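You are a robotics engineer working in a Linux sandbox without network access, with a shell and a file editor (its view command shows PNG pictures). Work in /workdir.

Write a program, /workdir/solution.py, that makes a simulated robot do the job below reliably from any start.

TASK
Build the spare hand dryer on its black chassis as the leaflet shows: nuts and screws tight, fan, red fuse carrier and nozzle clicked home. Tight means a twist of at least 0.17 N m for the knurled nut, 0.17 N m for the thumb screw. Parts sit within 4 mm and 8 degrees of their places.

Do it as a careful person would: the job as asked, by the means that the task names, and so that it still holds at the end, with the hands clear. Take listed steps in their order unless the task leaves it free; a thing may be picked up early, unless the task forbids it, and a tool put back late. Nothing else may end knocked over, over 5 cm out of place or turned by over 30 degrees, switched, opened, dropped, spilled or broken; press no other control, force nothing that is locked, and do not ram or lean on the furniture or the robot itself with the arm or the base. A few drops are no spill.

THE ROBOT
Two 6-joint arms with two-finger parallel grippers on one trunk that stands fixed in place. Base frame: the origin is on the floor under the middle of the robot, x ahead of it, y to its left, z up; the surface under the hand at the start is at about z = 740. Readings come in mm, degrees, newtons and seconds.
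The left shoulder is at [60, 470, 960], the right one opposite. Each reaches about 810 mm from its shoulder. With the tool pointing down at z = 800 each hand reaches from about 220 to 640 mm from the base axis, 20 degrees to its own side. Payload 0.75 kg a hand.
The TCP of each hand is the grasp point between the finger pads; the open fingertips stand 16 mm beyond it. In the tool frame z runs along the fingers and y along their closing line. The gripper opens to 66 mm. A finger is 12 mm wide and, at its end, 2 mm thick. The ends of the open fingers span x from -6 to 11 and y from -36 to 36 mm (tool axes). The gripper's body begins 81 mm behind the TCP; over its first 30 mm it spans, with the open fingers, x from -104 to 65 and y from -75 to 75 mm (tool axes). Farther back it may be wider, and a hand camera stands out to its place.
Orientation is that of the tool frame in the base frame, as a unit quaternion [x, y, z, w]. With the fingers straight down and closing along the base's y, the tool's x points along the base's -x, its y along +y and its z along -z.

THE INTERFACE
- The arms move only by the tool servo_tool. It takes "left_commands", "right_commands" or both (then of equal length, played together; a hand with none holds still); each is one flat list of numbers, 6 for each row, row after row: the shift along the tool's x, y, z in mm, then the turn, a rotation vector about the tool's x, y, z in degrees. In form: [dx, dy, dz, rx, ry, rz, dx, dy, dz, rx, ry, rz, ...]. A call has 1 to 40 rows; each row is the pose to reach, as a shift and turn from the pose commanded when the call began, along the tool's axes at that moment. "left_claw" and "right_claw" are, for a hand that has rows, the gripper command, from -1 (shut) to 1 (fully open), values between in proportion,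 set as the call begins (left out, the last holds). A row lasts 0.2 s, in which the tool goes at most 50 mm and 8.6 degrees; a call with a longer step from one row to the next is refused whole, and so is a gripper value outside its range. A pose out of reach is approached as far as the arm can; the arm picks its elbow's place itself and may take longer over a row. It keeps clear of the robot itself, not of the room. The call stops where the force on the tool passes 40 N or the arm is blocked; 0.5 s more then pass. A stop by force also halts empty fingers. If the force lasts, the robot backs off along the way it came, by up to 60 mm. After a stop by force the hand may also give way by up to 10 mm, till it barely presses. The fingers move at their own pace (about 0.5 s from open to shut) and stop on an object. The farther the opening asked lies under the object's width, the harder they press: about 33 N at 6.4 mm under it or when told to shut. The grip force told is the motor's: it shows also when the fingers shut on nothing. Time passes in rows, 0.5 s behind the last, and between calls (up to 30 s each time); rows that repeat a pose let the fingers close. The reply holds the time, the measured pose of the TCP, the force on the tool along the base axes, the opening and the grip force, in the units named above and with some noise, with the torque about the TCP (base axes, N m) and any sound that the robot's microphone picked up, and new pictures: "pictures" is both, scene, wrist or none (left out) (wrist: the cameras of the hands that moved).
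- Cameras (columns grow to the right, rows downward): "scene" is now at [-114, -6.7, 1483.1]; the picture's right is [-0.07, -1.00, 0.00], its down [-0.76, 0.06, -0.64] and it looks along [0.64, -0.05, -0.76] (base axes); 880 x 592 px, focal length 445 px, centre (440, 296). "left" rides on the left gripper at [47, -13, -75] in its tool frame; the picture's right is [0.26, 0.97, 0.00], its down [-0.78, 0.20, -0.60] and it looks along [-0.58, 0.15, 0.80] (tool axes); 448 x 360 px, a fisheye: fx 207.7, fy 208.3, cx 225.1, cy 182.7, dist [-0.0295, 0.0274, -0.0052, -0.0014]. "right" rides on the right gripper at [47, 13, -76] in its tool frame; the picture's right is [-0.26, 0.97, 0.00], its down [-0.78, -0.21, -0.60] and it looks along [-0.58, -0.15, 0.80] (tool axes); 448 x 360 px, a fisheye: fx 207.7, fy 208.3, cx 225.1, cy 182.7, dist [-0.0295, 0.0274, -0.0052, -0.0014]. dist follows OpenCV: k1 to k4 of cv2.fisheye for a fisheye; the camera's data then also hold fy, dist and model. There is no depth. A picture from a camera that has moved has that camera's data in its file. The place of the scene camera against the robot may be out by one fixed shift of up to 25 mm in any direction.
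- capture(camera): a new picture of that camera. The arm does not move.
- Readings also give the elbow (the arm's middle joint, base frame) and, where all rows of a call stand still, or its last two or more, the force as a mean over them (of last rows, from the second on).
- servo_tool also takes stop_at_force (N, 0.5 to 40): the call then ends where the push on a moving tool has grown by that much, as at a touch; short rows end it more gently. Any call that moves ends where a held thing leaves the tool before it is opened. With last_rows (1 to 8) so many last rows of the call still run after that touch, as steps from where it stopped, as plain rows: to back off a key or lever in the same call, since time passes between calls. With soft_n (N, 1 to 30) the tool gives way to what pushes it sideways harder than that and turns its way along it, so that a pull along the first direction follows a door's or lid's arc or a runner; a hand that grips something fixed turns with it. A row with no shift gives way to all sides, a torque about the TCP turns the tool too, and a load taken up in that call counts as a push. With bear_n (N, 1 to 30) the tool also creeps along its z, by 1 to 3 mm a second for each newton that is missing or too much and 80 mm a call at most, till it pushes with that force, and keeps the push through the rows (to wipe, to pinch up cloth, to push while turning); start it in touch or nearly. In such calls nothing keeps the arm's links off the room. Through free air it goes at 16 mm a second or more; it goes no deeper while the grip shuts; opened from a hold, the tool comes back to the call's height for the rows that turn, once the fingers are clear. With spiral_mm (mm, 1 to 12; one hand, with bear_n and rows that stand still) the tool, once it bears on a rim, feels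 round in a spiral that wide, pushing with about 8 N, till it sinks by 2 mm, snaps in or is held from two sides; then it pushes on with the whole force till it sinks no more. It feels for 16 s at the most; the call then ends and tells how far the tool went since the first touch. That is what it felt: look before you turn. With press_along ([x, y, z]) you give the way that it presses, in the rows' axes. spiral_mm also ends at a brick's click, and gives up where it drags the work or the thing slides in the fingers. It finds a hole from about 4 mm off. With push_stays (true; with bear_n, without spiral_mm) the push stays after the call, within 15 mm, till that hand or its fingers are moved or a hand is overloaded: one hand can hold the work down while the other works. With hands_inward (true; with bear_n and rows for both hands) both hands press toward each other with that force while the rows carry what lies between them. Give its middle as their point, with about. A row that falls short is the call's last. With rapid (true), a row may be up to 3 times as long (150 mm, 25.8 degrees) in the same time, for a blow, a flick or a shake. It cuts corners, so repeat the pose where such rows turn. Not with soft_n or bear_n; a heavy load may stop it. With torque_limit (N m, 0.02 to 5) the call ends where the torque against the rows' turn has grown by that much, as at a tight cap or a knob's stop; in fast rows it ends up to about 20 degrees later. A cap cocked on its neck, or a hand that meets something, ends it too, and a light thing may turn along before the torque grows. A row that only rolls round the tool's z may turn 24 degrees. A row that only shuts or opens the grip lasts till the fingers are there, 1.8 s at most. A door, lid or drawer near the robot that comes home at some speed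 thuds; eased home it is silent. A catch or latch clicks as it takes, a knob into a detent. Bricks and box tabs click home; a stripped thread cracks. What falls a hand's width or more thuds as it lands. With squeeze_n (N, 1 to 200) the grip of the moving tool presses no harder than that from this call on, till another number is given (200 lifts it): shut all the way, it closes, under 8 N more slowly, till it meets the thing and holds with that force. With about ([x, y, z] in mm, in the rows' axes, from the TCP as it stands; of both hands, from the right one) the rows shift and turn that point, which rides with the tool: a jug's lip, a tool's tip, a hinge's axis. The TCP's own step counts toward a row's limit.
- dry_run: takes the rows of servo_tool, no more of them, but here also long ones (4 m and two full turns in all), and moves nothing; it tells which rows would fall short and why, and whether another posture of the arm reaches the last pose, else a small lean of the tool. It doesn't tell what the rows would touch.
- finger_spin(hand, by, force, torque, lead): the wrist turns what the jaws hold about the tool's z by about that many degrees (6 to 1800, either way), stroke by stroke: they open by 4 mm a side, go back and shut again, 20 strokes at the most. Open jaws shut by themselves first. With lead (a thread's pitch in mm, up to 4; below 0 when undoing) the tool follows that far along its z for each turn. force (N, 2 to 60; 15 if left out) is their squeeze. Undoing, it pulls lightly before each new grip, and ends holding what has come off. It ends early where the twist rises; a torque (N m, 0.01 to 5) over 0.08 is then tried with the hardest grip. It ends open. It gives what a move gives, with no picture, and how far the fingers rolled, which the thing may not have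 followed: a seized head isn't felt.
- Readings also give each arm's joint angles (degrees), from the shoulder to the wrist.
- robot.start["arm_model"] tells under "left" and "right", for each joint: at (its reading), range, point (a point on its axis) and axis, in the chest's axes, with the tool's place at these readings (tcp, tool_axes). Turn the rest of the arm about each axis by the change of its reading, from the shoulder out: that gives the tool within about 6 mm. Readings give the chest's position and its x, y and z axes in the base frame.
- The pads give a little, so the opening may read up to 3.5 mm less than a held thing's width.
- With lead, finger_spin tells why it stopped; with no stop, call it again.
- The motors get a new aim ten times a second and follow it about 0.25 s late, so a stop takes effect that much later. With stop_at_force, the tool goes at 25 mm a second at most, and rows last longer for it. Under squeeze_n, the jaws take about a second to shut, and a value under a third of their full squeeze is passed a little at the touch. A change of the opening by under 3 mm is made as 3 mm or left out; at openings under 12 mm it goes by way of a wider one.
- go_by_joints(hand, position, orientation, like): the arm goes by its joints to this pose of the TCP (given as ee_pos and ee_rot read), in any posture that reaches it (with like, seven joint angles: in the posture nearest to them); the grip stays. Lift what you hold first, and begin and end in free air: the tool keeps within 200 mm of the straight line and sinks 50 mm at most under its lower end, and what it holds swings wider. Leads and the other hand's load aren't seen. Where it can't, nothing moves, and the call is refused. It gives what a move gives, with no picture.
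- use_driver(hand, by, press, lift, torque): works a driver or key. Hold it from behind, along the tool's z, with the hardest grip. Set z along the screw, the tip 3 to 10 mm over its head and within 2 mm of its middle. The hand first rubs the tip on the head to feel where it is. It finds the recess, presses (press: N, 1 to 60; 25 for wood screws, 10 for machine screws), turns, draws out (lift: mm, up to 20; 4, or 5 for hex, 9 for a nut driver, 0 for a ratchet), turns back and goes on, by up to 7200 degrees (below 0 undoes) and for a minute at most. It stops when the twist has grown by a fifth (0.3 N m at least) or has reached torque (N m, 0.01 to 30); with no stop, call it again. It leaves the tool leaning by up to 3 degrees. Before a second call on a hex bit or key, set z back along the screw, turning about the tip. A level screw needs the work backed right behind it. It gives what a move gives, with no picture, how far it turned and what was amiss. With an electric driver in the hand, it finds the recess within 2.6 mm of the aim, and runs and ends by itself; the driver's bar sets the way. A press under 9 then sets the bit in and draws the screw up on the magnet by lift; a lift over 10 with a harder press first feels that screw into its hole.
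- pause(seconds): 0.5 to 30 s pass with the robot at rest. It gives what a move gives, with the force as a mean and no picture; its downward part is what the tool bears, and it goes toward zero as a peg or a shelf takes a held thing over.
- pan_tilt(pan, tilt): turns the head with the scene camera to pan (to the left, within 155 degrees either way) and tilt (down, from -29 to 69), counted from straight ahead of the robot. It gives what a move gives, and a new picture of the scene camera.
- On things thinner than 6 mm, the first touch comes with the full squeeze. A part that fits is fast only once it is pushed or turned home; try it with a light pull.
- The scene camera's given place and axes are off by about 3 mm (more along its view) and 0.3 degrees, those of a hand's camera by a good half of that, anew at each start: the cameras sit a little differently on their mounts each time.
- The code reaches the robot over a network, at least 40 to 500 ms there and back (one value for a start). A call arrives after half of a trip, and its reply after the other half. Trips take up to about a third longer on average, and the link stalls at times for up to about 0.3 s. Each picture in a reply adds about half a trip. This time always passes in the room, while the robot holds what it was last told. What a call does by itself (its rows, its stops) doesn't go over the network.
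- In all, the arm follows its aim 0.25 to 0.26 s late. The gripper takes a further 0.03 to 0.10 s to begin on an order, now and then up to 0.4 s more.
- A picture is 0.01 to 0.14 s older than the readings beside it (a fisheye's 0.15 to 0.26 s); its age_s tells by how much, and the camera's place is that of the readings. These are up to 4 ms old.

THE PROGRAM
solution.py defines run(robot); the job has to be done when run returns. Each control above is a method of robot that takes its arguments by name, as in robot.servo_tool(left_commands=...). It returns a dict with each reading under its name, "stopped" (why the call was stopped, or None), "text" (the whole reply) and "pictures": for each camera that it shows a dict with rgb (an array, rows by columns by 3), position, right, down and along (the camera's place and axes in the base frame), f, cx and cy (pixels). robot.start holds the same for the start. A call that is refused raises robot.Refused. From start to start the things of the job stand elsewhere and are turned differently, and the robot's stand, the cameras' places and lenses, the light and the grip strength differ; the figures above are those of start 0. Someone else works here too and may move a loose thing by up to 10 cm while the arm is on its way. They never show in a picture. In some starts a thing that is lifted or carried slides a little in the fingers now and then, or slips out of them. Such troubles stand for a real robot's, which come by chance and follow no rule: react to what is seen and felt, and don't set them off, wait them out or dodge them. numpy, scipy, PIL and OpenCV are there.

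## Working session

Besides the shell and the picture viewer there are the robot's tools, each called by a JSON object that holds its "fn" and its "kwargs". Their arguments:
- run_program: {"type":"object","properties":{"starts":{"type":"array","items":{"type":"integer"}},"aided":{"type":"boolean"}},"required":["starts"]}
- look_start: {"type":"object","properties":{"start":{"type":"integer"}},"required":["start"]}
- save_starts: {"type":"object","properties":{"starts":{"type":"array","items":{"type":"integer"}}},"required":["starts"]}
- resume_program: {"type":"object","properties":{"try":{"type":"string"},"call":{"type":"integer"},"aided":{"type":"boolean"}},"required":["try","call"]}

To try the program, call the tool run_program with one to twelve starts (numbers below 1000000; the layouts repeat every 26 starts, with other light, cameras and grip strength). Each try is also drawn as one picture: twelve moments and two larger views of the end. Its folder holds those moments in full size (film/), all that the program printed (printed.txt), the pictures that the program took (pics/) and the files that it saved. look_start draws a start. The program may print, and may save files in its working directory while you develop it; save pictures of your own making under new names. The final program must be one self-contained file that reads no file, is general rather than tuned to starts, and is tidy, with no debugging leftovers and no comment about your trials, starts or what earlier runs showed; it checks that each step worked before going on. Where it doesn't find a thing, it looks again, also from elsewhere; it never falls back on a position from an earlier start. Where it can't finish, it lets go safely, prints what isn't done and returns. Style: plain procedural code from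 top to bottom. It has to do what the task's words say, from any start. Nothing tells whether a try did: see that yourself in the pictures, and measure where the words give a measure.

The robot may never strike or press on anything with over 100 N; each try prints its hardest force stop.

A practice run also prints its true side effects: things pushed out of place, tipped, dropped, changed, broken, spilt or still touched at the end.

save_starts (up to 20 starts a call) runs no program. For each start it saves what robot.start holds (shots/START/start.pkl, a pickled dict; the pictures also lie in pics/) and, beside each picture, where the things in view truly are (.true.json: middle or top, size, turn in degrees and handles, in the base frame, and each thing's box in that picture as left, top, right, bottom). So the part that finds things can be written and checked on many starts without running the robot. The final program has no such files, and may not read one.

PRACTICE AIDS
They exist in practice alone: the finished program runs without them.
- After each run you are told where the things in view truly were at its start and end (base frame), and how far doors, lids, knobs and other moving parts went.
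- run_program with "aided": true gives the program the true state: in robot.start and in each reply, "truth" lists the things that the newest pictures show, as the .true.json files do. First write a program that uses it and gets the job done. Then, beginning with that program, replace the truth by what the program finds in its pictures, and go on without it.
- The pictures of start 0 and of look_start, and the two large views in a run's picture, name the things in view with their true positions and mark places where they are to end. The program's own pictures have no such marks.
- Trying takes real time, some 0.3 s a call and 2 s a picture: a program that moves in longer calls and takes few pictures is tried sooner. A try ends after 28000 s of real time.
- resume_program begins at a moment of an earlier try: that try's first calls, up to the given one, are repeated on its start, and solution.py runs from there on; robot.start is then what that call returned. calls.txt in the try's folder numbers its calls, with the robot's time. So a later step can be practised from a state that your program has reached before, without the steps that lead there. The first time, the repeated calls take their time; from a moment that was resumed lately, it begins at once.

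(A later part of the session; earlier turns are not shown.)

```bash
cd /workdir; cat src/00*.py src/10_geometry.py src/30_models.py src/50_arms.py 2>/dev/null
```

```text
"""Builds the spare hand dryer on its chassis.

All places are in the world frame: the middle of the chassis on top of the grey board, x away
from the robot, y to its left, z up. Lengths are in mm, angles in degrees, poses 4 x 4 matrices.
"""
import cv2
import numpy as np
from scipy.spatial import ConvexHull
from scipy.spatial.transform import Rotation

EYE = np.eye(4)
inv = np.linalg.inv
norm = np.linalg.norm


# ---------------------------------------------------------------- geometry

def turn(axis, degrees):
    """Rotation about 'x', 'y' or 'z'; an array of angles gives an array of poses."""
    i, j = {'x': (1, 2), 'y': (2, 0), 'z': (0, 1)}[axis]
    pose = np.zeros(np.shape(degrees) + (4, 4)) + EYE
    pose[..., i, i] = pose[..., j, j] = np.cos(np.radians(degrees))
    pose[..., j, i] = np.sin(np.radians(degrees))
    pose[..., i, j] = -pose[..., j, i]
    return pose


def shift(x=0.0, y=0.0, z=0.0):
    offset = np.stack(np.broadcast_arrays(x, y, z), -1)
    pose = np.zeros(offset.shape[:-1] + (4, 4)) + EYE
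    pose[..., :3, 3] = offset
    return pose


def twist(vector):
    """The pose made of a shift and a rotation vector."""
    pose = shift(*vector[:3])
    pose[:3, :3] = Rotation.from_rotvec(vector[3:], degrees=True).as_matrix()
    return pose


def untwist(pose):
    spin = Rotation.from_matrix(pose[..., :3, :3]).as_rotvec(degrees=True)
    return np.concatenate([pose[..., :3, 3], spin], -1)


def nudge(pose, vector):
    """The pose shifted along, and turned on its spot about, the world's axes."""
    return shift(*pose[:3, 3]) @ twist(vector) @ shift(*-pose[:3, 3]) @ pose


def gap(pose, goal):
    """The nudge that takes a pose to the goal."""
    return np.r_[goal[:3, 3] - pose[:3, 3], untwist(goal @ inv(pose))[3:]]


def apply(pose, points):
    return np.asarray(points) @ np.swapaxes(pose[..., :3, :3], -1, -2) + pose[..., None, :3, 3]


def products(*factors):
    """Every product of one pose from each factor."""
    poses = EYE[None]
    for factor in factors:
        poses = (poses[:, None] @ np.reshape(factor, (-1, 4, 4))).reshape(-1, 4, 4)
    return poses


def grid(*ranges):
    return np.stack(np.meshgrid(*ranges, indexing='ij'), -1).reshape(-1, len(ranges))


def unit(vectors):
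    return vectors / (norm(vectors, axis=-1, keepdims=True) + 1e-9)


def angle_between(a, b):
    return np.degrees(np.arccos(np.clip((unit(np.asarray(a, float)) * unit(np.asarray(b, float))).sum(-1), -1, 1)))


# ---------------------------------------------------------------- what the things look like

TONE = np.array([[1 / 3, 1 / 3, 1 / 3], [0.7, -0.7, 0], [0.35, 0.35, -0.7]], np.float32).T
COLOUR_WEIGHT = 0.15
# For each colour: its worth, and the middle and the reach of its lightness, hue and saturation.
ANY = 1e3
COLOURS = {
    'black': (1.0, (-1.8, 0, 0), (1.25, ANY, 0.4)), 'dark': (1.0, (-1.8, 0, 0), (1.3, ANY, 0.4)),
    'brass': (1.0, (0, 72, 0.95), (ANY, 12, 0.6)), 'orange': (1.0, (0, 52, 1.05), (ANY, 14, 0.7)),
    'red': (1.0, (0, 30, 1.1), (ANY, 12, 0.87)), 'tan': (1.0, (-0.3, 67, 0.35), (0.9, 18, 0.18)),
    'purple': (1.0, (0, -52, 0.5), (ANY, 28, 0.36)), 'blue': (1.0, (0, -120, 0.6), (ANY, 24, 0.43)),
    'green': (1.0, (0, 158, 0.8), (ANY, 30, 0.65)), 'wood': (1.0, (-0.3, 60, 0.6), (0.9, 14, 0.33)),
    'label': (3.0, (0, 75, 0.9), (ANY, 14, 0.55)), 'contact': (3.0, (0, 68, 0.7), (ANY, 20, 0.55)),
    'silver': (2.0, (0, 0, 0), (ANY, ANY, 0.22)), 'grille': (0.5, (-1.2, 0, 0.15), (0.65, ANY, 0.25)),
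    'pleats': (0.5, (-0.3, 0, 0), (0.6, ANY, 0.2)), 'white': (0.1, (0.4, 0, 0), (0.28, ANY, 0.2))}

DECK = 15.3
STUDS = [(46.0, 58.0), (46.0, -58.0)]
POSTS = [(86.0, 69.0), (-86.0, -69.0)]
CHASSIS = shape(
    solid(block(200.3, 170.4, 1.1, DECK, rounding=10), 'black', 5),
    *[solid(cylinder(4.6, DECK, 43, *stud), 'steel', 4) for stud in STUDS],
    *[solid(cylinder(12, DECK, 92, *post), 'steel', 4) for post in POSTS],
    mark(block(23.7, 73.7, DECK - 0.1, DECK, -32.2, 0), 'black'),
    mark(block(17.7, 63.7, DECK - 0.1, DECK, -76.2, 0), 'black'),
    mark(block(61.7, 19.7, DECK - 0.1, DECK, -28.2, -66), 'black'),
    mark(block(17.7, 31.7, DECK - 0.1, DECK, -68.2, 60), 'black'),
    mark(cylinder(27.7, DECK - 0.1, DECK, -14.2, 62), 'black'))
BOARD = shape(solid(block(340, 780, -9, 0, -35, 0, rounding=12), 'board', 10))
BACKDROP = shape(solid(block(150, 440, -9, 340, 275, 10), 'paper', 100), solid(block(200, 600, -9, 100, 250, -480), 'cloth', 100))
HOLDER = shape(solid(block(30, 90, 0, 14, rounding=4), 'wood'))

# Each part stands upright in its own frame, with the origin under its middle.
MOUNT = shape(solid(cylinder(19.6, 0, 12), 'black', 2), *end_marks(6.9, 12, 'black'))
MOTOR = shape(
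    solid(block(139.5, 29.5, 0, 3.2, rounding=8), 'steel'),
    solid(np.vstack([cylinder(43.8, 3.2, 32.3), cylinder(40.8, 33, 33.8)[24:]]), 'steel'),
    solid(cylinder(11.5, 33.7, 35.1), 'brass', 2),
    solid(cylinder(4.7, 35.1, 49.4), 'steel', 2),
    solid(cylinder(44.2, 12, 27)[[4, 5, 6, 7, 8, 28, 29, 30, 31, 32]], 'label'),
    *[mark(cylinder(6.7, 3.1, 3.2, x), 'hole', spacing=2) for x in (58, -58)])
NUT = shape(solid(cylinder(22.5, 0, 14), 'brass', 2), *end_marks(5.8, 14, 'black'))
FAN = shape(
    solid(cylinder(55.8, 0, 18.6), 'orange'),
    mark(cylinder(42.6, 18.5, 18.6), 'orange'),
    mark(cylinder(13.7, 15.6, 15.7), 'orange'),
    mark(cylinder(4.6, 15.6, 15.7), 'hole'))
FILTER = shape(solid(block(57.3, 15.7, 0, 55.8), 'blue'), *side_marks(49.2, 15.7, 10.8, 52, 'pleats'))
HEATER = shape(solid(block(69.4, 19.7, 0, 55.7), 'tan'), *side_marks(56.1, 19.7, 15.2, 50.4, 'grille'))
FUSE = shape(solid(block(27.7, 13.4, 0, 27.8), 'red', 2),
             *side_marks(6, 13.4, 1.9, 8.8, 'contact', 8), *side_marks(6, 13.4, 1.9, 8.8, 'contact', -8))
CAPACITOR = shape(solid(cylinder(23.6, 0, 50.5), 'purple'), mark(cylinder(19.6, 50.4, 51.6), 'silver'))
SENSOR = shape(solid(block(59.7, 13.9, 0, 12.4), 'white'), solid(block(55.5, 2.7, 12.4, 54.8), 'green'),
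               solid(block(23.9, 8.9, 36, 49.2), 'dark'))
COVER = shape(
    solid(block(208, 177.8, 0, 88.6, rounding=12), 'white', 6),
    solid(cylinder(44.8, 91.6, 107, -36), 'white'),
    mark(cylinder(37.3, 106.9, 107, -36), 'black'),
    mark(block(11.3, 28.8, 91.5, 91.6, -80.3, rounding=2), 'black'),
    *[mark(cylinder(7.4, 91.5, 91.6, *post), 'black', spacing=2) for post in POSTS])
SCREW = shape(solid(cylinder(24, 10.8, 22.2), 'dark', 2), solid(cylinder(5, 0, 10.8), 'steel', 2))
NOZZLE = shape(solid(cylinder(53.3, 0, 26), 'chrome'),
               *[mark(block(2 * np.sqrt(23.2 ** 2 - y ** 2), 3.7, 25.9, 26, 0, y), 'black') for y in np.arange(-3.5, 4) * 5.9])

# The gripper in its tool frame; a finger's y counts outward from its inner face.
FINGER_TIP = np.array([(x, y, 15.0) for x in (-1.0, 8.9) for y in (-0.1, 1.0)]
                      + [(x, y, -15.0) for x in (-14.6, 13.8) for y in (4.3, 17.8)])
FINGER_BLADE = np.array([(x, y, z) for xs, ys, z in [((-14.6, 13.8), (4.3, 17.8), -15.0), ((-28, 20), (8, 28), -50)]
                         for x in xs for y in ys])
FINGER_ROOT = np.array([(x, y, z) for y in (7.0, 30.0) for x, z in
                        [(18, -38), (26, -42), (29, -50), (27, -58), (20, -66), (20, -85), (-28, -85), (-28, -50)]])
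HAND_BODY = [block(68, 158, -109, -77, -5), block(43, 74, -104, -58, 47), block(83, 58, -139, -88, -67),
             cylinder(84, -235, -105)]


def fingers(opening, pieces=(FINGER_TIP, FINGER_BLADE, FINGER_ROOT)):
    return [(piece + (0, opening / 2, 0)) * (1, side, 1) for side in (1, -1) for piece in pieces]


FINGER_POINTS = np.vstack([surface_points(FINGER_TIP, 5), surface_points(FINGER_BLADE, 8),
                           surface_points(FINGER_ROOT, 14)])
BODY_POINTS = np.vstack([surface_points(corners, 18) for corners in HAND_BODY])


def hand_points(opening):
    return np.vstack(fingers(opening, [FINGER_POINTS]) + [BODY_POINTS])

# ---------------------------------------------------------------- the arms

# Joints here: waist, shoulder and elbow (both positive downward), forearm roll, wrist bend, tool roll.
UPPER_ARM, FOREARM, HAND_LENGTH = 305.9, 300.0, 199.7
JOINT_ZERO = np.array([0, 78.77, 11.22, 0, 0, 0])
JOINT_LOW = np.array([-120, -150, 22, -160, 14, -170])
JOINT_HIGH = np.array([120, -11, 160, 160, 120, 170])
WIDEST = 66.0
PAD = np.array([4.0, 0.0, 12.0])

STATE = dict(robot=None, reading=None, origin=EYE)
ARMS = {}
PARTS = []


class Trouble(Exception):
    """A step did not go as it should."""


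def call(control, **arguments):
    reply = getattr(STATE['robot'], control)(**arguments)
    if 'left_ee_pos' in reply:
        STATE['reading'] = reply
    return reply


def reading(arm, name):
    return np.array(STATE['reading'][arm['name'] + '_' + name], float)


def forward(arm, q):
    """The tool's pose in the base frame as the robot itself reckons it."""
    q0, q1, q2, q3, q4, q5 = np.moveaxis(q, -1, 0)
    return (shift(*arm['shoulder']) @ turn('z', q0) @ turn('y', q1) @ shift(UPPER_ARM) @ turn('y', q2) @ shift(FOREARM)
            @ turn('x', q3) @ turn('y', q4) @ turn('x', q5) @ shift(HAND_LENGTH) @ turn('y', 90))


def shoulder_and_elbow(out, up):
    bend = np.arccos(np.clip((out ** 2 + up ** 2 - UPPER_ARM ** 2 - FOREARM ** 2) / (2 * UPPER_ARM * FOREARM), -1, 1))
    rise = np.arctan2(up, out) + np.arctan2(FOREARM * np.sin(bend), UPPER_ARM + FOREARM * np.cos(bend))
    return np.degrees(-rise), np.degrees(bend)


def backward(arm, poses):
    x, y, z = np.moveaxis(poses[..., :3, 3] - HAND_LENGTH * poses[..., :3, 2] - arm['shoulder'], -1, 0)
    waist = np.degrees(np.arctan2(y, x))
    shoulder, elbow = shoulder_and_elbow(np.hypot(x, y), z)
    wrist = turn('y', -shoulder - elbow) @ turn('z', -waist) @ poses @ turn('y', -90)
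    return np.stack([waist, shoulder, elbow, np.degrees(np.arctan2(wrist[..., 1, 0], -wrist[..., 2, 0])),
                     np.degrees(np.arccos(np.clip(wrist[..., 0, 0], -1, 1))),
                     np.degrees(np.arctan2(wrist[..., 0, 1], wrist[..., 0, 2]))], -1)


def jacobian(arm, q):
    """The tool's nudge for a degree of each joint."""
    pose = forward(arm, q)
    return np.array([gap(pose, moved) for moved in forward(arm, q + 0.01 * np.eye(6))]).T * 100


def joints(arm):
    """The measured joints, with the finer reading of the tool's place worked in."""
    q = (reading(arm, 'joint angles')[[0, 1, 3, 4, 5, 6]] - JOINT_ZERO) * arm['signs']
    return q + np.linalg.pinv(jacobian(arm, q)[:3]) @ (reading(arm, 'ee_pos') - forward(arm, q)[:3, 3])


def footing(arm, tuning):
    return shift(*-STATE['origin'][:3, 3]) @ shift(*arm['shoulder']) @ twist(tuning[6:12]) @ shift(*-arm['shoulder'])


def tool_pose(arm, q=None, tuning=None):
    """Where the tool truly is in the world. The tuning holds the errors of the joints' zeros,
    of the arm's footing and of the camera's mount."""
    tuning = arm['tuning'] if tuning is None else tuning
    return footing(arm, tuning) @ forward(arm, (joints(arm) if q is None else q) + tuning[:6])


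def solve(arm, poses):
    return backward(arm, inv(footing(arm, arm['tuning'])) @ poses) - arm['tuning'][:6]


def leeway(q):
    """Degrees to the nearest end of a joint's range; negative out of reach."""
    return np.minimum(q - JOINT_LOW, JOINT_HIGH - q).min(-1)


def make_arm(name, start):
    side = 1 if name == 'left' else -1
    arm = dict(name=name, side=side, signs=np.array([-side, 1, 1, -side, 1, -side]), held=None, sightings=[],
               shoulder=np.array(start['chest position']).round() + (60, 470 * side, 0), tuning=np.zeros(18),
               play=np.array([0.3, 0.82, 0.2, 0.1, 0.1, 0.2]), sag=np.array([0, 1.0, 0.8, 0, 0, 0]))
    arm['mount'] = inv(forward(arm, joints(arm))) @ camera_pose(start['pictures'][name])
    arm['command'] = joints(arm) - arm['sag']
    return arm


def send(arm, commands, opening=None, **options):
    """Plays joint commands, one a row, and keeps track of the last command."""
    if opening is not None:
        options[arm['name'] + '_claw'] = float(np.clip(2 * opening / WIDEST - 1, -1, 1))
    for first in range(0, len(commands), 40):
        batch = np.array(commands[first:first + 40])
        rows = untwist(inv(forward(arm, arm['command'])) @ forward(arm, batch))
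        reply = call('servo_tool', **{arm['name'] + '_commands': rows.ravel().tolist()}, **options)
        if reply['stopped']:
            arm['command'] = joints(arm) - arm['sag']
            break
        arm['command'] = batch[-1]
    return reply


def stay(arm, rows=1, opening=None, **options):
    return send(arm, [arm['command']] * rows, opening, **options)


def paced(arm, path, pace):
    """Cuts a joint path into rows of at most pace mm, with a soft start and end."""
    steps = np.linspace(0, len(path) - 1, 8 * len(path))
    path = np.column_stack([np.interp(steps, np.arange(len(path)), column) for column in np.transpose(path)])
    poses = forward(arm, path)
    moves = untwist(inv(poses[:-1]) @ poses[1:])
    effort = np.r_[0, np.cumsum(np.maximum(norm(moves[:, :3], axis=1) / pace, norm(moves[:, 3:], axis=1) / 7.5) + 1e-9)]
    count = int(effort[-1] + 3)
    speeds = np.minimum(np.minimum(np.arange(1, count + 1) / 2, np.arange(count, 0, -1) / 3), 1)
    marks = np.cumsum(speeds) / speeds.sum() * effort[-1]
    return np.column_stack([np.interp(marks, effort, column) for column in path.T])


def glide(arm, legs, free=True, **options):
    """Takes the joints along paths, each at its pace. Each joint sags and sticks, so its command
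    leads it by its play; in free air the sag is learnt anew from where the joint comes to rest."""
    start = joints(arm)
    lead = np.clip(arm['command'] + arm['sag'] - start, -arm['play'], arm['play'])
    commands, last = [arm['command']], start
    for path, pace in legs:
        if len(legs) > 1 and abs(path - last).max() < 0.05:
            continue
        for q in paced(arm, np.vstack([last, path]), pace):
            lead = np.clip(lead + (q - last) * 20, -arm['play'], arm['play'])
            commands += in_rows(arm, commands[-1], q + lead - arm['sag'])
            last = q
        commands.append(commands[-1])
    reply = send(arm, commands[1:] or commands, **options)
    if free and not reply['stopped']:
        end = joints(arm)
        driven = (abs(lead) > 0.99 * arm['play']) & (abs(end - start) > 0.06)
        trust = np.clip(abs(end - start).max() / 8, 0.5, 1)
        arm['sag'] = arm['sag'] + driven * trust * (end + lead - arm['command'] - arm['sag'])
    return reply


def in_rows(arm, command, following):
    """A step from one command to the next, in as many rows as it takes."""
    step = untwist(inv(forward(arm, command)) @ forward(arm, following))
    return list(np.linspace(command, following, int(max(norm(step[:3]) / 48, norm(step[3:]) / 8.4)) + 2)[1:])


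def straight(arm, goal):
    """The joint path that takes the tool to the goal along a line."""
    start = tool_pose(arm)
    whole = gap(start, goal)
    count = int(norm(whole[:3]) / 8 + norm(whole[3:]) / 4) + 1
    return solve(arm, np.array([nudge(start, whole * (k + 1) / count) for k in range(count)]))


def move(arm, goal, pace=25.0, **options):
    path = straight(arm, goal)
    if leeway(path).min() < -4.5:
        raise Trouble('the arm does not reach')
    return glide(arm, [(path, pace)], **options)


def settle(arm, goal, within):
    """Brings the pads to where they are in the goal pose."""
    for _ in range(4):
        if norm(gap(tool_pose(arm) @ shift(*PAD), goal @ shift(*PAD)) * (1, 1, 0.7, 0.6, 0.6, 0.6)) < within:
            break
        move(arm, goal)
```

```bash
cd /workdir; cat src/20_shapes.py src/40_vision.py
```

```text
# ---------------------------------------------------------------- shapes: sets of coloured convex solids

def cylinder(diameter, z0, z1, x=0.0, y=0.0):
    angles = np.radians(np.arange(0, 360, 15))
    ring = np.c_[np.cos(angles), np.sin(angles)] * diameter * 0.5025 + (x, y)
    return np.array([(*corner, z) for z in (z0, z1) for corner in ring])


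def block(length, width, z0, z1, x=0.0, y=0.0, rounding=0.0):
    outline = []
    for quarter, (sx, sy) in enumerate([(1, 1), (-1, 1), (-1, -1), (1, -1)]):
        for angle in np.radians(90 * quarter + np.linspace(0, 90, 5 if rounding else 1)):
            outline.append((x + sx * (length / 2 - rounding) + rounding * np.cos(angle),
                            y + sy * (width / 2 - rounding) + rounding * np.sin(angle)))
    return np.array([(*corner, z) for z in (z0, z1) for corner in outline])


def solid(corners, colour, spacing=3.0):
    """A convex solid, with points along its edges and points over its skin."""
    hull = ConvexHull(corners)
    normals = hull.equations[:, :3]
    creases = {}
    for face, (triangle, neighbours) in enumerate(zip(hull.simplices, hull.neighbors)):
        for k, other in enumerate(neighbours):
            if normals[face] @ normals[other] < 0.9999:
                creases[tuple(sorted(np.delete(triangle, k)))] = normals[face], normals[other]
    edges = []
    for (a, b), (face1, face2) in sorted(creases.items()):
        line = corners[b] - corners[a]
        count = int(norm(line) / spacing + 0.77) or 1
        for part in (np.arange(count) + 0.5) / count:
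            edges.append([corners[a] + part * line, line / count, face1, face2])
    triangles = corners[hull.simplices]
    areas = norm(np.cross(triangles[:, 1] - triangles[:, 0], triangles[:, 2] - triangles[:, 0]), axis=1) / 2
    count = int(areas.sum() / (1.5 * spacing) ** 2) + 12
    faces = np.searchsorted(np.cumsum(areas), (np.arange(count) + 0.5) / count * areas.sum())
    weights = np.random.default_rng(0).dirichlet(np.ones(3), count)
    return dict(corners=corners, planes=np.unique(hull.equations.round(5), axis=0), flat=False,
                edges=np.array(edges), dark=np.full(len(edges), colour == 'black'),
                skin=np.stack([(triangles[faces] * weights[..., None]).sum(1), normals[faces]], 1),
                area=np.full(count, areas.sum() / count), colour=np.full(count, colour, object))


def mark(corners, colour, facing=(0, 0, 1), spacing=3.0):
    """A hole, pocket or print on a face: the side of a thin solid that looks along facing."""
    piece = solid(corners, colour, spacing)
    rim = (piece['edges'][:, 2:] @ facing).max(1) > 0.8
    top = piece['skin'][:, 1] @ facing > 0.8
    edges = piece['edges'][rim]
    swap = edges[:, 3] @ facing > 0.8
    edges[swap] = edges[swap][:, [0, 1, 3, 2]]
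    return dict(piece, flat=True, edges=edges, dark=piece['dark'][rim], skin=piece['skin'][top],
                area=piece['area'][top], colour=piece['colour'][top])


def end_marks(diameter, height, colour):
    return [mark(cylinder(diameter, height - 0.1, height), colour), mark(cylinder(diameter, 0, 0.1), colour, (0, 0, -1))]


def side_marks(length, thickness, z0, z1, colour, x=0.0):
    return [mark(block(length, 0.1, z0, z1, x, side * (thickness / 2 - 0.05)), colour, (0, side, 0)) for side in (1, -1)]


def depth_in(planes, points):
    """How deep the points lie in a convex solid; negative outside."""
    return -(points @ planes[:, :3].T + planes[:, 3]).max(-1)


def shape(*pieces):
    """Joins solids and marks, leaving out what one of them buries of another."""
    joined = {key: [] for key in ('edges', 'dark', 'printed', 'skin', 'area', 'colour')}
    for piece in pieces:
        edges, skin = np.ones(len(piece['edges']), bool), np.ones(len(piece['skin']), bool)
        for other in pieces:
            if other is not piece and not (piece['flat'] and not other['flat']):
                edges &= depth_in(other['planes'], piece['edges'][:, 0]) < 0.2
                skin &= depth_in(other['planes'], piece['skin'][:, 0] + 0.02 * piece['skin'][:, 1]) < -0.1 * other['flat']
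        joined['printed'].append(np.full(edges.sum(), piece['flat']))
        for key in ('edges', 'dark'):
            joined[key].append(piece[key][edges])
        for key in ('skin', 'area', 'colour'):
            joined[key].append(piece[key][skin])
    bodies = [piece for piece in pieces if not piece['flat']]
    return dict({key: np.concatenate(value) for key, value in joined.items()},
                hulls=[body['planes'] for body in bodies], solids=[body['corners'] for body in bodies],
                corners=np.vstack([body['corners'] for body in bodies]))


def surface_points(corners, spacing):
    piece = solid(corners, 'any', spacing)
    sharp = (piece['edges'][:, 2] * piece['edges'][:, 3]).sum(1) < 0.85
    return np.vstack([corners, piece['edges'][sharp, 0], piece['skin'][:, 0]])


def hidden(points, eye, hulls):
    """Which points lie behind one of the convex solids, seen from the eye."""
    rays = points - eye
    end = 1 - 0.4 / norm(rays, axis=1)
    behind = np.zeros(len(points), bool)
    for planes in hulls:
        slope = rays @ planes[:, :3].T + 1e-9
        cut = (-planes[:, 3] - 0.2 - planes[:, :3] @ eye) / slope
        behind |= np.where(slope < 0, cut, 0).max(1) < np.minimum(np.where(slope > 0, cut, 1).min(1), end)
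    return behind


# ---------------------------------------------------------------- fitting shapes to pictures

def project(view, points):
    local = (points - view['pose'][:3, 3]) @ view['pose'][:3, :3]
    if view['lens'] is None:
        scale = 1 / np.maximum(local[..., 2], 1)
    else:
        side = np.hypot(local[..., 0], local[..., 1]) + 1e-9
        angle = np.minimum(np.arctan2(side, local[..., 2]), 1.6)
        scale = angle * np.polyval(view['lens'], angle * angle) / side
    return local[..., :2] * scale[..., None] * view['focal'] + view['centre']


def project_with_slopes(view, points):
    """The pixels of points, and how far they move for a mm along x, y and z."""
    pixels = project(view, points + np.r_[np.zeros((1, 3)), 0.1 * np.eye(3)][:, None])
    return pixels[0], np.moveaxis(pixels[1:] - pixels[0], 0, -1) * 10


def sample(image, pixels):
    """The image's values at an array of pixels; zero outside of it."""
    pixels = np.asarray(pixels, np.float32)
    if pixels.size == 0:
        return np.zeros(pixels.shape[:-1] + image.shape[2:], np.float32)
    values = cv2.remap(image, pixels.reshape(len(pixels), -1, 2), None, cv2.INTER_LINEAR)
    return values.reshape(pixels.shape[:-1] + image.shape[2:])


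def camera_pose(picture):
    pose = shift(*picture['position'])
    pose[:3, :3] = Rotation.from_matrix(np.c_[picture['right'], picture['down'], picture['along']]).as_matrix()
    return pose


def make_view(picture, pose):
    """A picture with its camera's pose, its clear part and the directions of its edges."""
    rgb = np.asarray(picture['rgb'], np.float32)
    fisheye = picture.get('model') == 'fisheye'
    view = dict(rgb=rgb, pose=pose, lens=np.r_[picture['dist'][::-1], 1] if fisheye else None,
                focal=np.array([picture['f'], picture.get('fy', picture['f'])]),
                centre=np.array([picture['cx'], picture['cy']]) - 0.5,
                clear=np.zeros(rgb.shape[:2], np.float32), tone=rgb @ TONE, white=np.full(3, 150.0), hues={},
                blockers=[])
    view['clear'][3:-3, 3:-3] = 1
    if fisheye:
        rows, columns = np.indices(rgb.shape[:2])
        view['clear'] *= np.hypot(columns - view['centre'][0], rows - view['centre'][1]) < 1.04 * picture['f']
    smooth = cv2.GaussianBlur(view['tone'], (0, 0), 0.9)
    dx, dy = cv2.Sobel(smooth, -1, 1, 0) / 8, cv2.Sobel(smooth, -1, 0, 1) / 8
    tensor = np.dstack([(dx * dx - dy * dy).sum(2), (2 * dx * dy).sum(2), (dx * dx + dy * dy).sum(2)])
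    tensor = cv2.GaussianBlur(tensor, (0, 0), 0.8)
    view['grain'] = tensor[..., :2] / (tensor[..., 2] + (1.5 + 0.02 * smooth[..., 0]) ** 2)[..., None]
    return view


def blank_out(view, form, pose, margin=3):
    """Takes the pixels that a shape covers out of the view's clear part."""
    for corners in form['solids']:
        lines = corners[:, None, None] + (corners - corners[:, None])[:, ::len(corners) // 12 + 1, None] * [[0], [0.2], [0.5]]
        outline = cv2.convexHull(np.clip(project(view, apply(pose, lines.reshape(-1, 3))), -999, 1999).round().astype(np.int32))
        cv2.fillConvexPoly(view['clear'], outline, 0)
        cv2.polylines(view['clear'], [outline], True, 0, 2 * margin)


def placed_hulls(form, pose):
    return [planes @ inv(pose) for planes in form['hulls']]


def seen_edges(form, pose, view, stride=1):
    """The shape's edge points that the camera can see. For each: its place, pixel, slopes, the
    direction across the edge, its length in pixels and which side must be lighter (0: either)."""
    eye = apply(inv(pose), view['pose'][:3, 3])[0]
    edges, printed, dark = form['edges'][::stride], form['printed'][::stride], form['dark'][::stride]
    facing = (edges[:, 2:] * unit(eye - edges[:, :1])).sum(-1).T
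    front1, front2 = facing > 0
    sharp = (edges[:, 2] * edges[:, 3]).sum(1) < 0.85
    chosen = np.nonzero(np.where(printed, facing[0] > 0.25, np.where(sharp, front1 | front2, front1 != front2)))[0]
    if len(form['hulls']) > 1:
        chosen = chosen[~hidden(edges[chosen, 0], eye, form['hulls'])]
    chosen = chosen[~hidden(apply(pose, edges[chosen, 0]), view['pose'][:3, 3], view['blockers'])]
    points, along, face1, face2 = np.moveaxis(edges[chosen] @ pose[:3, :3].T, 1, 0)
    points = points + pose[:3, 3]
    pixels, slopes = project_with_slopes(view, points)
    along = np.einsum('nij,nj->ni', slopes, along)
    across = unit(along[:, ::-1] * (1, -1))
    lighter = np.where((front1 & front2)[chosen, None], (face1 - face2) * np.sign(face1 - face2)[:, 2:], face1 + face2)
    lighter = np.where(printed[chosen, None], face2, lighter)
    sign = np.sign(np.einsum('ni,nij,nj->n', across, slopes, lighter)) * dark[chosen]
    return points, pixels, slopes, across, norm(along, axis=1) * stride, sign


def edge_offsets(view, pixels, across, sign, radius):
    """How far across from each pixel the picture has an edge, and how sure that is."""
    steps = np.arange(-radius - 1, radius + 1.1, 0.5)
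    line = pixels[:, None] + across[:, None] * steps[:, None]
    along = across[:, None, ::-1] * (1, -1)
    profile = sum(sample(view['tone'], line + along * side) for side in (-1.3, 0, 1.3)) / 3
    change = profile[:, 2:] - profile[:, :-2]
    strength = norm(change, axis=2) * (change[..., 0] * sign[:, None] >= 0)
    before, here, after = strength[:, :-2], strength[:, 1:-1], strength[:, 2:]
    contrast = here / (profile[:, 2:-2, 0] + 30) * ((here >= before) & (here > after))
    best = np.arange(len(pixels)), (np.minimum(contrast, 0.16) * np.exp(-(steps[2:-2] / radius) ** 2)).argmax(1)
    bend = np.minimum(before[best] - 2 * here[best] + after[best], -1e-6)
    offsets = steps[2:-2][best[1]] + np.clip(0.25 * (before[best] - after[best]) / bend, -0.3, 0.3)
    found = pixels + across * offsets[:, None]
    aligned = (sample(view['grain'], found) * doubled(across)).sum(1)
    return offsets, np.clip(contrast[best] / 0.03 - 0.6, 0, 1) * np.clip(aligned * 4, 0, 1)


def doubled(directions):
    return np.c_[directions[:, 0] ** 2 - directions[:, 1] ** 2, 2 * directions[:, 0] * directions[:, 1]]


def fit(form, pose, views, spread, radii=(5, 4, 3, 2, 2), expected=None):
    """Moves a shape's edges onto those of the pictures, as far as the spread (the standard
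    deviations or the covariance of a nudge) around the expected pose allows. Returns the pose,
    the information that the pictures gave, and the matched and the visible edge length in pixels."""
    expected = pose if expected is None else expected
    prior = inv(np.diag(np.square(spread)) if np.ndim(spread) == 1 else spread)
    for radius in radii:
        rows = []
        for view in views:
            points, pixels, slopes, across, length, sign = seen_edges(form, pose, view)
            offsets, sure = edge_offsets(view, pixels, across, sign, radius)
            pull = np.einsum('ni,nij->nj', across, slopes)
            spin = np.radians(np.cross(points - pose[:3, 3], pull))
            rows.append(np.c_[pull, spin, offsets, sure, length * (sample(view['clear'], pixels) > 0.99)])
        rows = np.vstack(rows)
        jacobian, (offsets, sure, length) = rows[:, :6], rows[:, 6:].T
        step = np.zeros(6)
        for scale in np.maximum(np.array([1, 0.5, 0.25, 0.2]) * radius, 0.5):
            weight = sure * np.minimum(length, 6) / 3 / (1 + ((offsets - jacobian @ step) / scale) ** 2) ** 2
            weight /= 1 + weight.sum() / (60 * len(views))
            information = jacobian.T @ (jacobian * weight[:, None])
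            step = np.linalg.solve(information + prior, jacobian.T @ (weight * offsets) + prior @ gap(pose, expected))
        pose = nudge(pose, step)
    matched = (length * sure * np.exp(-((offsets - jacobian @ step) / 1.1) ** 2)).sum()
    return pose, information, matched, length.sum()


def balance(view, blockers):
    """Takes the colour of the lit grey board as the view's white."""
    points = grid(np.arange(-200, 131, 10), np.arange(-385, 386, 10), [0])
    pixels = project(view, points[~hidden(points, view['pose'][:3, 3], blockers)])
    colours = sample(view['rgb'], pixels[sample(view['clear'], pixels) > 0.99])
    if len(colours) > 20:
        level = np.percentile(colours.sum(1), [45, 85])
        view['white'] = np.median(colours[(colours.sum(1) >= level[0]) & (colours.sum(1) <= level[1])], 0)
    view['hues'] = {}


def colour_features(view):
    """Per pixel: lightness against the board, hue and saturation."""
    red, green, blue = np.moveaxis(cv2.GaussianBlur(view['rgb'], (0, 0), 0.7) / view['white'].astype(np.float32), 2, 0)
    light = (red + green + blue) / 3 + 0.05
    redness, yellowness = (red - green) / light, ((red + green) / 2 - blue) / light
    hue = (np.degrees(np.arctan2(yellowness, redness)) + 160) % 360 - 160
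    return np.dstack([np.log(light), hue, np.hypot(redness, yellowness)])


def likeness(view, colour):
    """Per pixel: how much it speaks for (above zero) or against a colour, or for a busy pattern.
    Glare speaks against none."""
    if colour not in view['hues']:
        if 'features' not in view['hues']:
            view['hues']['features'] = colour_features(view)
        if colour == 'busy':
            likely = 2 * norm(view['grain'], axis=2) - 1
        else:
            worth, middle, reach = COLOURS[colour]
            distance = np.square(np.square((view['hues']['features'] - np.float32(middle)) / np.float32(reach)))
            likely = worth * (2 / (1 + distance @ np.ones(3, np.float32)) - 1)
            if colour != 'white':
                likely = np.maximum(likely, worth * np.clip(view['hues']['features'][..., 0] * 8 - 1.8, -1, 0))
        view['hues'][colour] = (likely * view['clear']).astype(np.float32)
    return view['hues'][colour]


def colour_scores(form, pose, view, shifts, stride=1):
    """How well the colours of a shape's skin agree with the view, for each shift of the shape."""
    eye = apply(inv(pose), view['pose'][:3, 3])[0]
    skin = form['skin'][::stride]
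    rays = eye - skin[:, 0]
    area = form['area'][::stride] * stride * (rays * skin[:, 1]).sum(1) / norm(rays, axis=1) ** 3 * view['focal'][0] ** 2
    chosen = np.nonzero(area > 0)[0]
    if len(form['hulls']) > 1:
        chosen = chosen[~hidden(skin[chosen, 0], eye, form['hulls'])]
    chosen = chosen[~hidden(apply(pose, skin[chosen, 0]), view['pose'][:3, 3], view['blockers'])]
    pixels, slopes = project_with_slopes(view, apply(pose, skin[chosen, 0]))
    pixels = pixels[:, None] + shifts @ np.swapaxes(slopes, 1, 2)
    colours, area = form['colour'][::stride][chosen], area[chosen]
    scores = np.zeros(len(shifts))
    for colour in set(colours) & set(COLOURS):
        scores += area[colours == colour] @ sample(likeness(view, colour), pixels[colours == colour])
    return scores


def suits(form, pose, views, shifts=np.zeros((1, 3))):
    """How well a shape's edges and colours suit the views, for each shift, and how many pixels of edge show."""
    scores, shown = np.zeros(len(shifts)), 0.0
    edge_stride, skin_stride = len(form['edges']) // 500 * 2 + 1, len(form['skin']) // 250 + 1
    for view in views:
        _, pixels, slopes, across, length, _ = seen_edges(form, pose, view, edge_stride)
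        shown += length @ sample(view['clear'], pixels)
        pixels = pixels[:, None] + shifts @ np.swapaxes(slopes, 1, 2)
        aligned = np.einsum('nkc,nc->nk', sample(view['grain'], pixels), doubled(across))
        scores += length @ ((aligned - 0.3) * sample(view['clear'], pixels))
        scores += COLOUR_WEIGHT * colour_scores(form, pose, view, shifts, skin_stride if len(shifts) > 1 else 1)
    return scores, shown


def slide(form, poses, views, reach, step):
    """Slides each pose over the table by up to reach to where it best suits the views.
    Returns the poses so found, the best first."""
    shifts = grid(*[np.arange(-reach, reach + 0.01, step)] * 2, [0])
    scores = np.array([suits(form, pose, views, shifts)[0] for pose in poses])
    return [shift(*shifts[scores[k].argmax()]) @ poses[k] for k in np.argsort(-scores.max(1))]
```

```bash
cd /workdir; cat src/55_kinds.py src/60_room.py src/70_looking.py
```

```text
# ---------------------------------------------------------------- the kinds of parts

ROUND, HALVES = turn('z', np.arange(0, 360, 15)), turn('z', [0, 180])
UPRIGHT, FLAT, ON_END, UPSIDE_DOWN = EYE, turn('x', 90), turn('y', 90), turn('x', 180)
ACROSS = {'y': EYE, 'x': turn('z', 90), 'z': turn('x', 90), 'any': ROUND[:12]}


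def distinct(poses, alike):
    """The poses without those that look like an earlier one."""
    kept = [poses[0]]
    for pose in poses:
        if abs((np.array(kept)[:, None] @ alike - pose)[..., :3, :3]).max((2, 3)).min() > 0.08:
            kept.append(pose)
    return np.array(kept)


def make_kind(name, form, alike, rests, clue, holds, squeeze=200, count=1):
    """alike: the moves that leave the part looking the same. rests: the ways it can lie.
    clue: a colour that gives it away, at what height, and the radius of that patch.
    holds, the best first: where the pads take it, across which of its axes, and its width there."""
    low, high = form['corners'].min(0), form['corners'].max(0)
    radius = norm(form['corners'] - (low + high) / 2, axis=1).max()
    lies = products(turn('z', np.arange(0, 360, 15 if radius < 60 else 7.5)), rests)
    swaps = products(shift(*(low + high) / 2), turn('y', [0, 90, 180, 270]), HALVES, shift(*-(low + high) / 2))
    swaps = [swap for swap in swaps if norm(apply(swap, form['corners']).min(0) - low) < 4
             and abs(np.array(rests)[:, 2, 2] - swap[2, 2]).min() < 0.1]
    grips, widths, flaws = [], [], []
    for rank, (point, axis, width) in enumerate(holds):
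        tools = products(shift(*point), ACROSS[axis], turn('y', np.arange(0, 360, 10)), HALVES, shift(*-PAD))
        hand = apply(tools, hand_points(width + 5))
        clear = np.max([depth_in(hull, hand).max(1) for hull in form['hulls']], 0) < -1.5
        grips += list(tools[clear])
        widths += [width] * clear.sum()
        flaws += [4 * rank] * clear.sum()
    return dict(name=name, form=form, alike=alike, round=len(alike) >= len(ROUND), middle=(low + high) / 2,
                radius=radius, lies=distinct(lies, alike), swaps=distinct(swaps, alike)[1:], clue=clue,
                points=np.vstack([surface_points(corners, 3 + radius / 8) for corners in form['solids']]),
                grips=np.array(grips), widths=np.array(widths), flaws=np.array(flaws), squeeze=squeeze, count=count)


def either_way_up(height):
    return products(ROUND, [EYE, shift(z=height) @ UPSIDE_DOWN])


BOX_RESTS = [UPRIGHT, FLAT, ON_END, UPSIDE_DOWN]
KINDS = {kind['name']: kind for kind in [
    make_kind('chassis', CHASSIS, EYE[None], [UPRIGHT], ('black', DECK, 60), []),
    make_kind('cover', COVER, EYE[None], [UPRIGHT], ('white', 92, 60), [((-36, 0, 98.5), 'x', 45)]),
    make_kind('fuse carrier', FUSE, HALVES, BOX_RESTS, ('red', 10, 8),
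              [((0, 0, 21), 'y', 14), ((0, 0, 19), 'x', 28), ((0, 0, 14), 'z', 28)]),
    make_kind('capacitor', CAPACITOR, ROUND, [UPRIGHT, ON_END, UPSIDE_DOWN], ('purple', 15, 8),
              [((0, 0, 40), 'y', 24), ((0, 0, 26), 'y', 24)]),
    make_kind('air filter', FILTER, HALVES, BOX_RESTS, ('blue', 30, 12),
              [((0, 0, 42), 'y', 16), ((0, 0, 28), 'x', 58), ((0, 0, 28), 'z', 56)]),
    make_kind('sensor board', SENSOR, HALVES, [UPRIGHT, turn('x', 94)], ('green', 20, 12),
              [((0, 0, 43), 'y', 9), ((0, 0, 22), 'x', 56)]),
    make_kind('fan wheel', FAN, ROUND, [UPRIGHT, ON_END, UPSIDE_DOWN], ('orange', 12, 20), [((0, 0, 6), 'y', 56)]),
    make_kind('screw holder', HOLDER, HALVES, [UPRIGHT], ('wood', 14, 13), [((0, 0, 7), 'x', 30)]),
    make_kind('heater cassette', HEATER, HALVES, BOX_RESTS, ('tan', 30, 14),
              [((0, 0, 42), 'y', 20), ((0, 0, 28), 'z', 56)]),
    make_kind('motor', MOTOR, EYE[None], [UPRIGHT], ('brass', 33, 4), [((0, 0, 18), 'any', 44)]),
    make_kind('knurled nut', NUT, either_way_up(14), [UPRIGHT, ON_END], ('brass', 8, 9), [((0, 0, 7.5), 'y', 23)], count=2),
    make_kind('nozzle', NOZZLE, HALVES, [UPRIGHT], ('busy', 25, 20), [((0, 0, 13), 'any', 54)]),
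    make_kind('thumb screw', SCREW, ROUND, [UPRIGHT, ON_END, UPSIDE_DOWN], ('dark', 13, 9), [((0, 0, 16.5), 'y', 24)], count=2),
    make_kind('motor mount', MOUNT, either_way_up(12), [UPRIGHT, ON_END], ('dark', 5, 8), [((0, 0, 6.5), 'y', 20)], count=2)]}

# ---------------------------------------------------------------- keeping clear of things

MAP_CORNER = np.array([-450, -800])
MAP_SIZE = np.array([850, 1600])
TABLE = -9.0


def named(name):
    return [part for part in PARTS if part['kind']['name'] == name]


def things(skip=None):
    """The shape and the pose of all that stands on the board."""
    return [(part['kind']['form'], part['pose']) for part in PARTS if part is not skip and part['pose'] is not None]


def blockers(skip=None):
    return [hull for form, pose in things(skip) for hull in placed_hulls(form, pose)]


def relief(margin, skip=None):
    """The height of everything over the table, a mm a cell, widened by a margin."""
    heights = np.full(MAP_SIZE[::-1], TABLE, np.float32)
    bodies = [apply(pose, corners) for form, pose in things(skip) + [(BOARD, EYE), (BACKDROP, EYE)]
              for corners in form['solids']]
    for corners in sorted(bodies, key=lambda corners: corners[:, 2].max()):
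        top = float(corners[:, 2].max())
        outline = cv2.convexHull((corners[:, :2] - MAP_CORNER).round().astype(np.int32))
        cv2.fillConvexPoly(heights, outline, top)
        cv2.polylines(heights, [outline], True, top, max(1, int(2 * margin)))
    return heights


def hazards(margin, skip=None):
    """The relief, filled up to the height of the tallest part that lies nobody knows where."""
    lost = [2 * min(part['kind']['radius'], 62) for part in PARTS if part['pose'] is None and part is not skip]
    return np.maximum(relief(margin, skip), np.float32(max(lost, default=TABLE)))


def height_at(heights, points):
    cells = np.clip(points[..., :2] + (0.5 - MAP_CORNER).astype(np.float32), 0, MAP_SIZE - 1).astype(np.int32)
    return heights[cells[..., 1], cells[..., 0]]


def headroom(heights, poses, points):
    """For each pose, by how much the nearest of the points stays above the relief."""
    rooms = []
    for batch in np.array_split(poses.astype(np.float32), len(poses) // 300 + 1):
        placed = apply(batch, points.astype(np.float32))
        rooms.append((placed[..., 2] - height_at(heights, placed)).min(1, initial=1e3))
    return np.concatenate(rooms)


def load_points(arm):
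    """Points over the hand and over what it holds."""
    points = hand_points(reading(arm, 'opening'))
    if arm['held'] is None:
        return points
    return np.vstack([points, apply(arm['hold'], arm['held']['kind']['points'])])


def raised(q, height):
    """The joints with the wrist so much higher, and drawn in if it must be."""
    bends = np.radians([q[1], q[1] + q[2]])
    out, up = np.cos(bends) @ (UPPER_ARM, FOREARM), height - np.sin(bends) @ (UPPER_ARM, FOREARM)
    return np.r_[q[0], shoulder_and_elbow(min(out, np.sqrt(594 ** 2 - up ** 2)), up), q[3:]]


def column(arm, q, heights, points):
    """The joint path straight up from q till the points are clear of the relief."""
    pose = tool_pose(arm, q)
    rise = max(0, 16 - headroom(heights, pose[None], points)[0])
    path = solve(arm, shift(z=np.linspace(0, rise, int(rise / 8) + 2)) @ pose)
    return np.clip(path, JOINT_LOW - 6, JOINT_HIGH + 4)


def travel(arm, goal, **options):
    """Goes to the goal joints: straight up out of what is near, over the lowest arch that clears
    everything, and straight down."""
    heights, points = hazards(12, arm['held']), load_points(arm)
    up, down = column(arm, joints(arm), heights, points), column(arm, goal, heights, points)[::-1]
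    best = None
    for rise, drop in sorted(grid(*[[0, 30, 70, 120, 190, 270]] * 2), key=sum):
        corners = [up[-1], raised(up[-1], rise), raised(down[0], drop), down[0]]
        path = np.vstack([np.linspace(a, b, int(abs(a - b).max() / 1.5) + 2) for a, b in zip(corners, corners[1:])])
        rooms = headroom(heights, tool_pose(arm, path), points)
        room = rooms.min() - np.clip(min(rooms[0], rooms[-1]), 12, 28)
        if best is None or room > best[0] + 1:
            best = room, path
        if room > -3:
            break
    reply = glide(arm, [(up, 15), (best[1], 40 if arm['held'] is None else 30)], **options)
    if abs(down[0] - down[-1]).max() > 0.2 and not reply['stopped']:
        reply = glide(arm, [(down, 12)])
    if reply['stopped']:
        raise Trouble('the arm was stopped on its way: ' + reply['stopped'])


def resume_command(arm):
    """Gives the arm, in free air, a command that is exactly known again."""
    q = joints(arm)
    pose = forward(arm, q)
    call('go_by_joints', hand=arm['name'], position=pose[:3, 3].tolist(),
         orientation=Rotation.from_matrix(pose[:3, :3]).as_quat().tolist(), like=reading(arm, 'joint angles').tolist())
    arm.update(command=q, sag=joints(arm) - q)


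def parking_joints(arm):
    return np.array([8 * arm['side'], -97, 100, 0, 87, 0])


def use(arm):
    """Parks the other arm, to give this one (or the scene camera) the whole table."""
    for other in ARMS.values():
        if other is not arm and abs(joints(other) - parking_joints(other)).max() > 5:
            travel(other, parking_joints(other))


# ---------------------------------------------------------------- taking pictures, and tuning the arms by them

# Standard deviations: of the tuning before any picture, and of what it leaves open in each picture.
TUNING_SPREAD = np.r_[[2.5] * 6, 25, 25, 10, 0.2, 0.2, 0.5, [0.4] * 3, [0.2] * 3]
JITTER = np.array([0.5, 0.5, 0.5, 0.12, 0.12, 0.12])


def hand_camera(arm, q, tuning):
    return tool_pose(arm, q, tuning) @ arm['mount'] @ twist(tuning[12:])


def camera_slopes(arm, q, tuning):
    """The hand camera's nudge for a unit of each tuning value."""
    pose = hand_camera(arm, q, tuning)
    return np.array([gap(pose, hand_camera(arm, q, tuning + step)) for step in 0.01 * np.eye(18)]).T * 100


def lever(point):
    """Turns a nudge about the point into the same motion about the world's origin."""
    return np.block([[np.eye(3), np.radians(np.cross(np.eye(3), point))], [np.zeros((3, 3)), np.eye(3)]])


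def retune(arm):
    """Finds the tuning that best explains where the chassis was seen from."""
    for _ in range(3):
        normal, pull = np.diag(TUNING_SPREAD ** -2.0), -arm['tuning'] / TUNING_SPREAD ** 2
        for q, seen, weight in arm['sightings']:
            slopes, miss = camera_slopes(arm, q, arm['tuning']), gap(hand_camera(arm, q, arm['tuning']), seen)
            normal, pull = normal + slopes.T @ weight @ slopes, pull + slopes.T @ weight @ miss
        arm['tuning'] = arm['tuning'] + np.linalg.solve(normal, pull)
    arm['doubt'] = inv(normal)


def snap(arm):
    """A view from a hand's camera, placed by the arm's joints."""
    picture = stay(arm, 2, pictures='wrist')['pictures'][arm['name']]
    q = joints(arm)
    view = make_view(picture, hand_camera(arm, q, arm['tuning']))
    view.update(hand=arm['name'], q=q, tool=tool_pose(arm, q))
    if arm['held'] is not None:
        arm['held']['pose'] = view['tool'] @ arm['hold']
    blank_out(view, dict(solids=fingers(reading(arm, 'opening'))), view['tool'])
    balance(view, blockers())
    return view


def spread_seen(arm, view, pose, looseness=2.0):
    """The covariance of the nudge by which a thing at this pose may seem off in a hand's view."""
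    slopes, carry = camera_slopes(arm, view['q'], arm['tuning']), lever(view['pose'][:3, 3] - pose[:3, 3])
    return carry @ (slopes @ arm['doubt'] @ slopes.T + np.diag((looseness * JITTER) ** 2)) @ carry.T


def learn_from(arm, view):
    """Mends the arm's tuning by where the view shows the chassis, if it shows enough of it."""
    spread, guess = spread_seen(arm, view, EYE, 1), EYE
    reach = min(3 * np.sqrt(spread.diagonal()[:2].max()), 60)
    if reach > 8:
        turns = products(shift(z=np.array([-15, 0, 15])), turn('z', [-6, -3, 0, 3, 6]))
        guess = slide(CHASSIS, turns, [view], reach, max(2, reach / 15))[0]
    radii = (8, 6, 5, 4, 3, 3, 2, 2) if reach > 8 else (5, 4, 3, 2, 2)
    seen, information, matched, length = fit(CHASSIS, guess, [view], spread, radii, EYE)
    if matched > max(150, 0.35 * length):
        camera = inv(seen) @ view['pose']
        carry = lever(camera[:3, 3])
        covariance = inv(carry.T @ information @ carry + 1e-6 * np.eye(6)) + np.diag(JITTER ** 2)
        arm['sightings'].append((view['q'], camera, inv(covariance)))
        retune(arm)


def viewpoints(arm, target, distances, lift=12, room=25):
    """Joints from which the camera sees the target, lift degrees above the picture's middle,
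    and the directions from the target to the camera."""
    around = np.arange(0, 360, 24)
    eyes = products(shift(*target), turn('z', around), turn('y', [8, 22, 36, 50]), turn('z', around),
                    shift(z=np.array(distances)), turn('x', 180))
    poses = eyes @ inv(arm['mount'] @ turn('x', lift))
    q = solve(arm, poses)
    good = np.nonzero((leeway(q) > 3) & (poses[:, 2, 2] < -0.4))[0]
    good = good[headroom(hazards(room), poses[good], hand_points(WIDEST)[::2]) > room]
    return q[good], eyes[good, :3, 3]


def look(target, distance, others=(), steep=0.6, lift=12, skip=None):
    """A view of the target by the hand that has one most easily, from above and from another
    side than the other views."""
    best, hulls = None, blockers(skip)
    for arm in ARMS.values():
        q, eyes = viewpoints(arm, target, distance * np.array([1, 1.25, 1.6]), lift, 18)
        costs = (steep * angle_between(eyes - target, (0, 0, 1)) + 60 * norm(eyes - target, axis=1) / distance
                 + 0.06 * abs(q - joints(arm)).sum(1))
        for side in [(0, 0, 3), (9, 9, 3), (-9, -9, 3), (9, -9, 3), (-9, 9, 3)]:
            costs += 20 * hidden(eyes, target + side, hulls)
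        for view in others:
            costs += 1.5 * np.maximum(45 - angle_between(eyes - target, view['pose'][:3, 3] - target), 0)
        if len(q) and (best is None or costs.min() < best[0]):
            best = costs.min(), arm, q[costs.argmin()]
    if best is None:
        raise Trouble('no hand can see the place')
    _, arm, q = best
    use(arm)
    travel(arm, q)
    return snap(arm)


def find_mount(arm):
    """Mends the camera's place on the hand by the look of the open fingertips."""
    picture = stay(arm, pictures='wrist')['pictures'][arm['name']]
    view, opening = make_view(picture, arm['mount']), reading(arm, 'opening')
    view['clear'][:] = 0
    for tip in project(view, np.array([(5, opening / 2, 12), (5, -opening / 2, 12)])):
        cv2.circle(view['clear'], tuple(tip.astype(int)), 42, 1, -1)
    form = shape(*[solid(corners, 'black', 2) for corners in fingers(opening, [FINGER_TIP])])
    guess = slide(form, [EYE], [view], 6, 1)[0]
    pose, _, matched, length = fit(form, guess, [view], [2, 2, 2, 0.05, 0.05, 0.05], (5, 4, 3, 2, 2, 2), EYE)
    if matched > 0.5 * length:
        arm['mount'] = inv(pose) @ arm['mount']
    return matched > 0.5 * length


def calibrate(arm):
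    """Looks at the chassis from postures as unlike as can be, till the arm's errors are known."""
    use(arm)
    retune(arm)
    for _ in range(4):
        if find_mount(arm):
            break
        travel(arm, joints(arm) + (-6 * arm['side'], 0, 0, 0, 0, 25))
    options, eyes = viewpoints(arm, (-10, 0, DECK), [250, 310], lift=28, room=20)
    if len(options) < 12:
        raise Trouble('the chassis is out of the %s hand\'s sight' % arm['name'])
    novelty = 100 - angle_between(eyes, (0, 0, 1)) - 0.2 * abs(options[:, 3:] - joints(arm)[3:]).sum(1)
    for count in range(12):
        q = options[novelty.argmax()]
        distance = norm((options - q) * (2, 1.5, 1, 0.7, 1, 0.35), axis=1)
        novelty = np.minimum(novelty, distance) if count else distance
        travel(arm, q)
        learn_from(arm, snap(arm))
        if len(arm['sightings']) >= 7:
            return
    raise Trouble('the %s hand\'s camera does not make out the chassis' % arm['name'])


def scene_view():
    use(None)
    picture = call('capture', camera='scene')['pictures']['scene']
    view = make_view(picture, inv(STATE['origin']) @ camera_pose(picture))
    balance(view, blockers())
    return view


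def find_chassis():
    """Sets the world's origin where the scene camera sees the chassis."""
    for pan, tilt in [(-4, 48), (12, 52), (-20, 44)]:
        call('pan_tilt', pan=pan, tilt=tilt)
        view = scene_view()
        view['white'] = np.percentile(view['rgb'], 90, axis=(0, 1))
        guesses = [shift(x, y) for x, y in grid([-120, 0, 120], [-240, -120, 0, 120, 240])]
        for guess in slide(CHASSIS, guesses, [view], 60, 4)[:3]:
            pose, _, matched, length = fit(CHASSIS, guess, [view], [20, 20, 5, 0.3, 0.3, 1])
            if matched > 0.4 * length:
                STATE['origin'] = STATE['origin'] @ shift(*pose[:3, 3])
                return
    raise Trouble('the chassis is not to be seen')


def wake(robot):
    STATE.update(robot=robot, reading=robot.start, origin=shift(520, 0, 749))
    PARTS[:] = [dict(kind=kind, pose=None, home=False) for kind in KINDS.values() for _ in range(kind['count'])]
    named('chassis')[0].update(pose=EYE, home=True)
    for name in ('left', 'right'):
        ARMS[name] = make_arm(name, robot.start)
    for arm in ARMS.values():
        pose = forward(arm, parking_joints(arm))
        glide(arm, [(parking_joints(arm)[None], 40)])
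        call('go_by_joints', hand=arm['name'], position=pose[:3, 3].tolist(),
             orientation=Rotation.from_matrix(pose[:3, :3]).as_quat().tolist())
        arm['command'] = parking_joints(arm)
```

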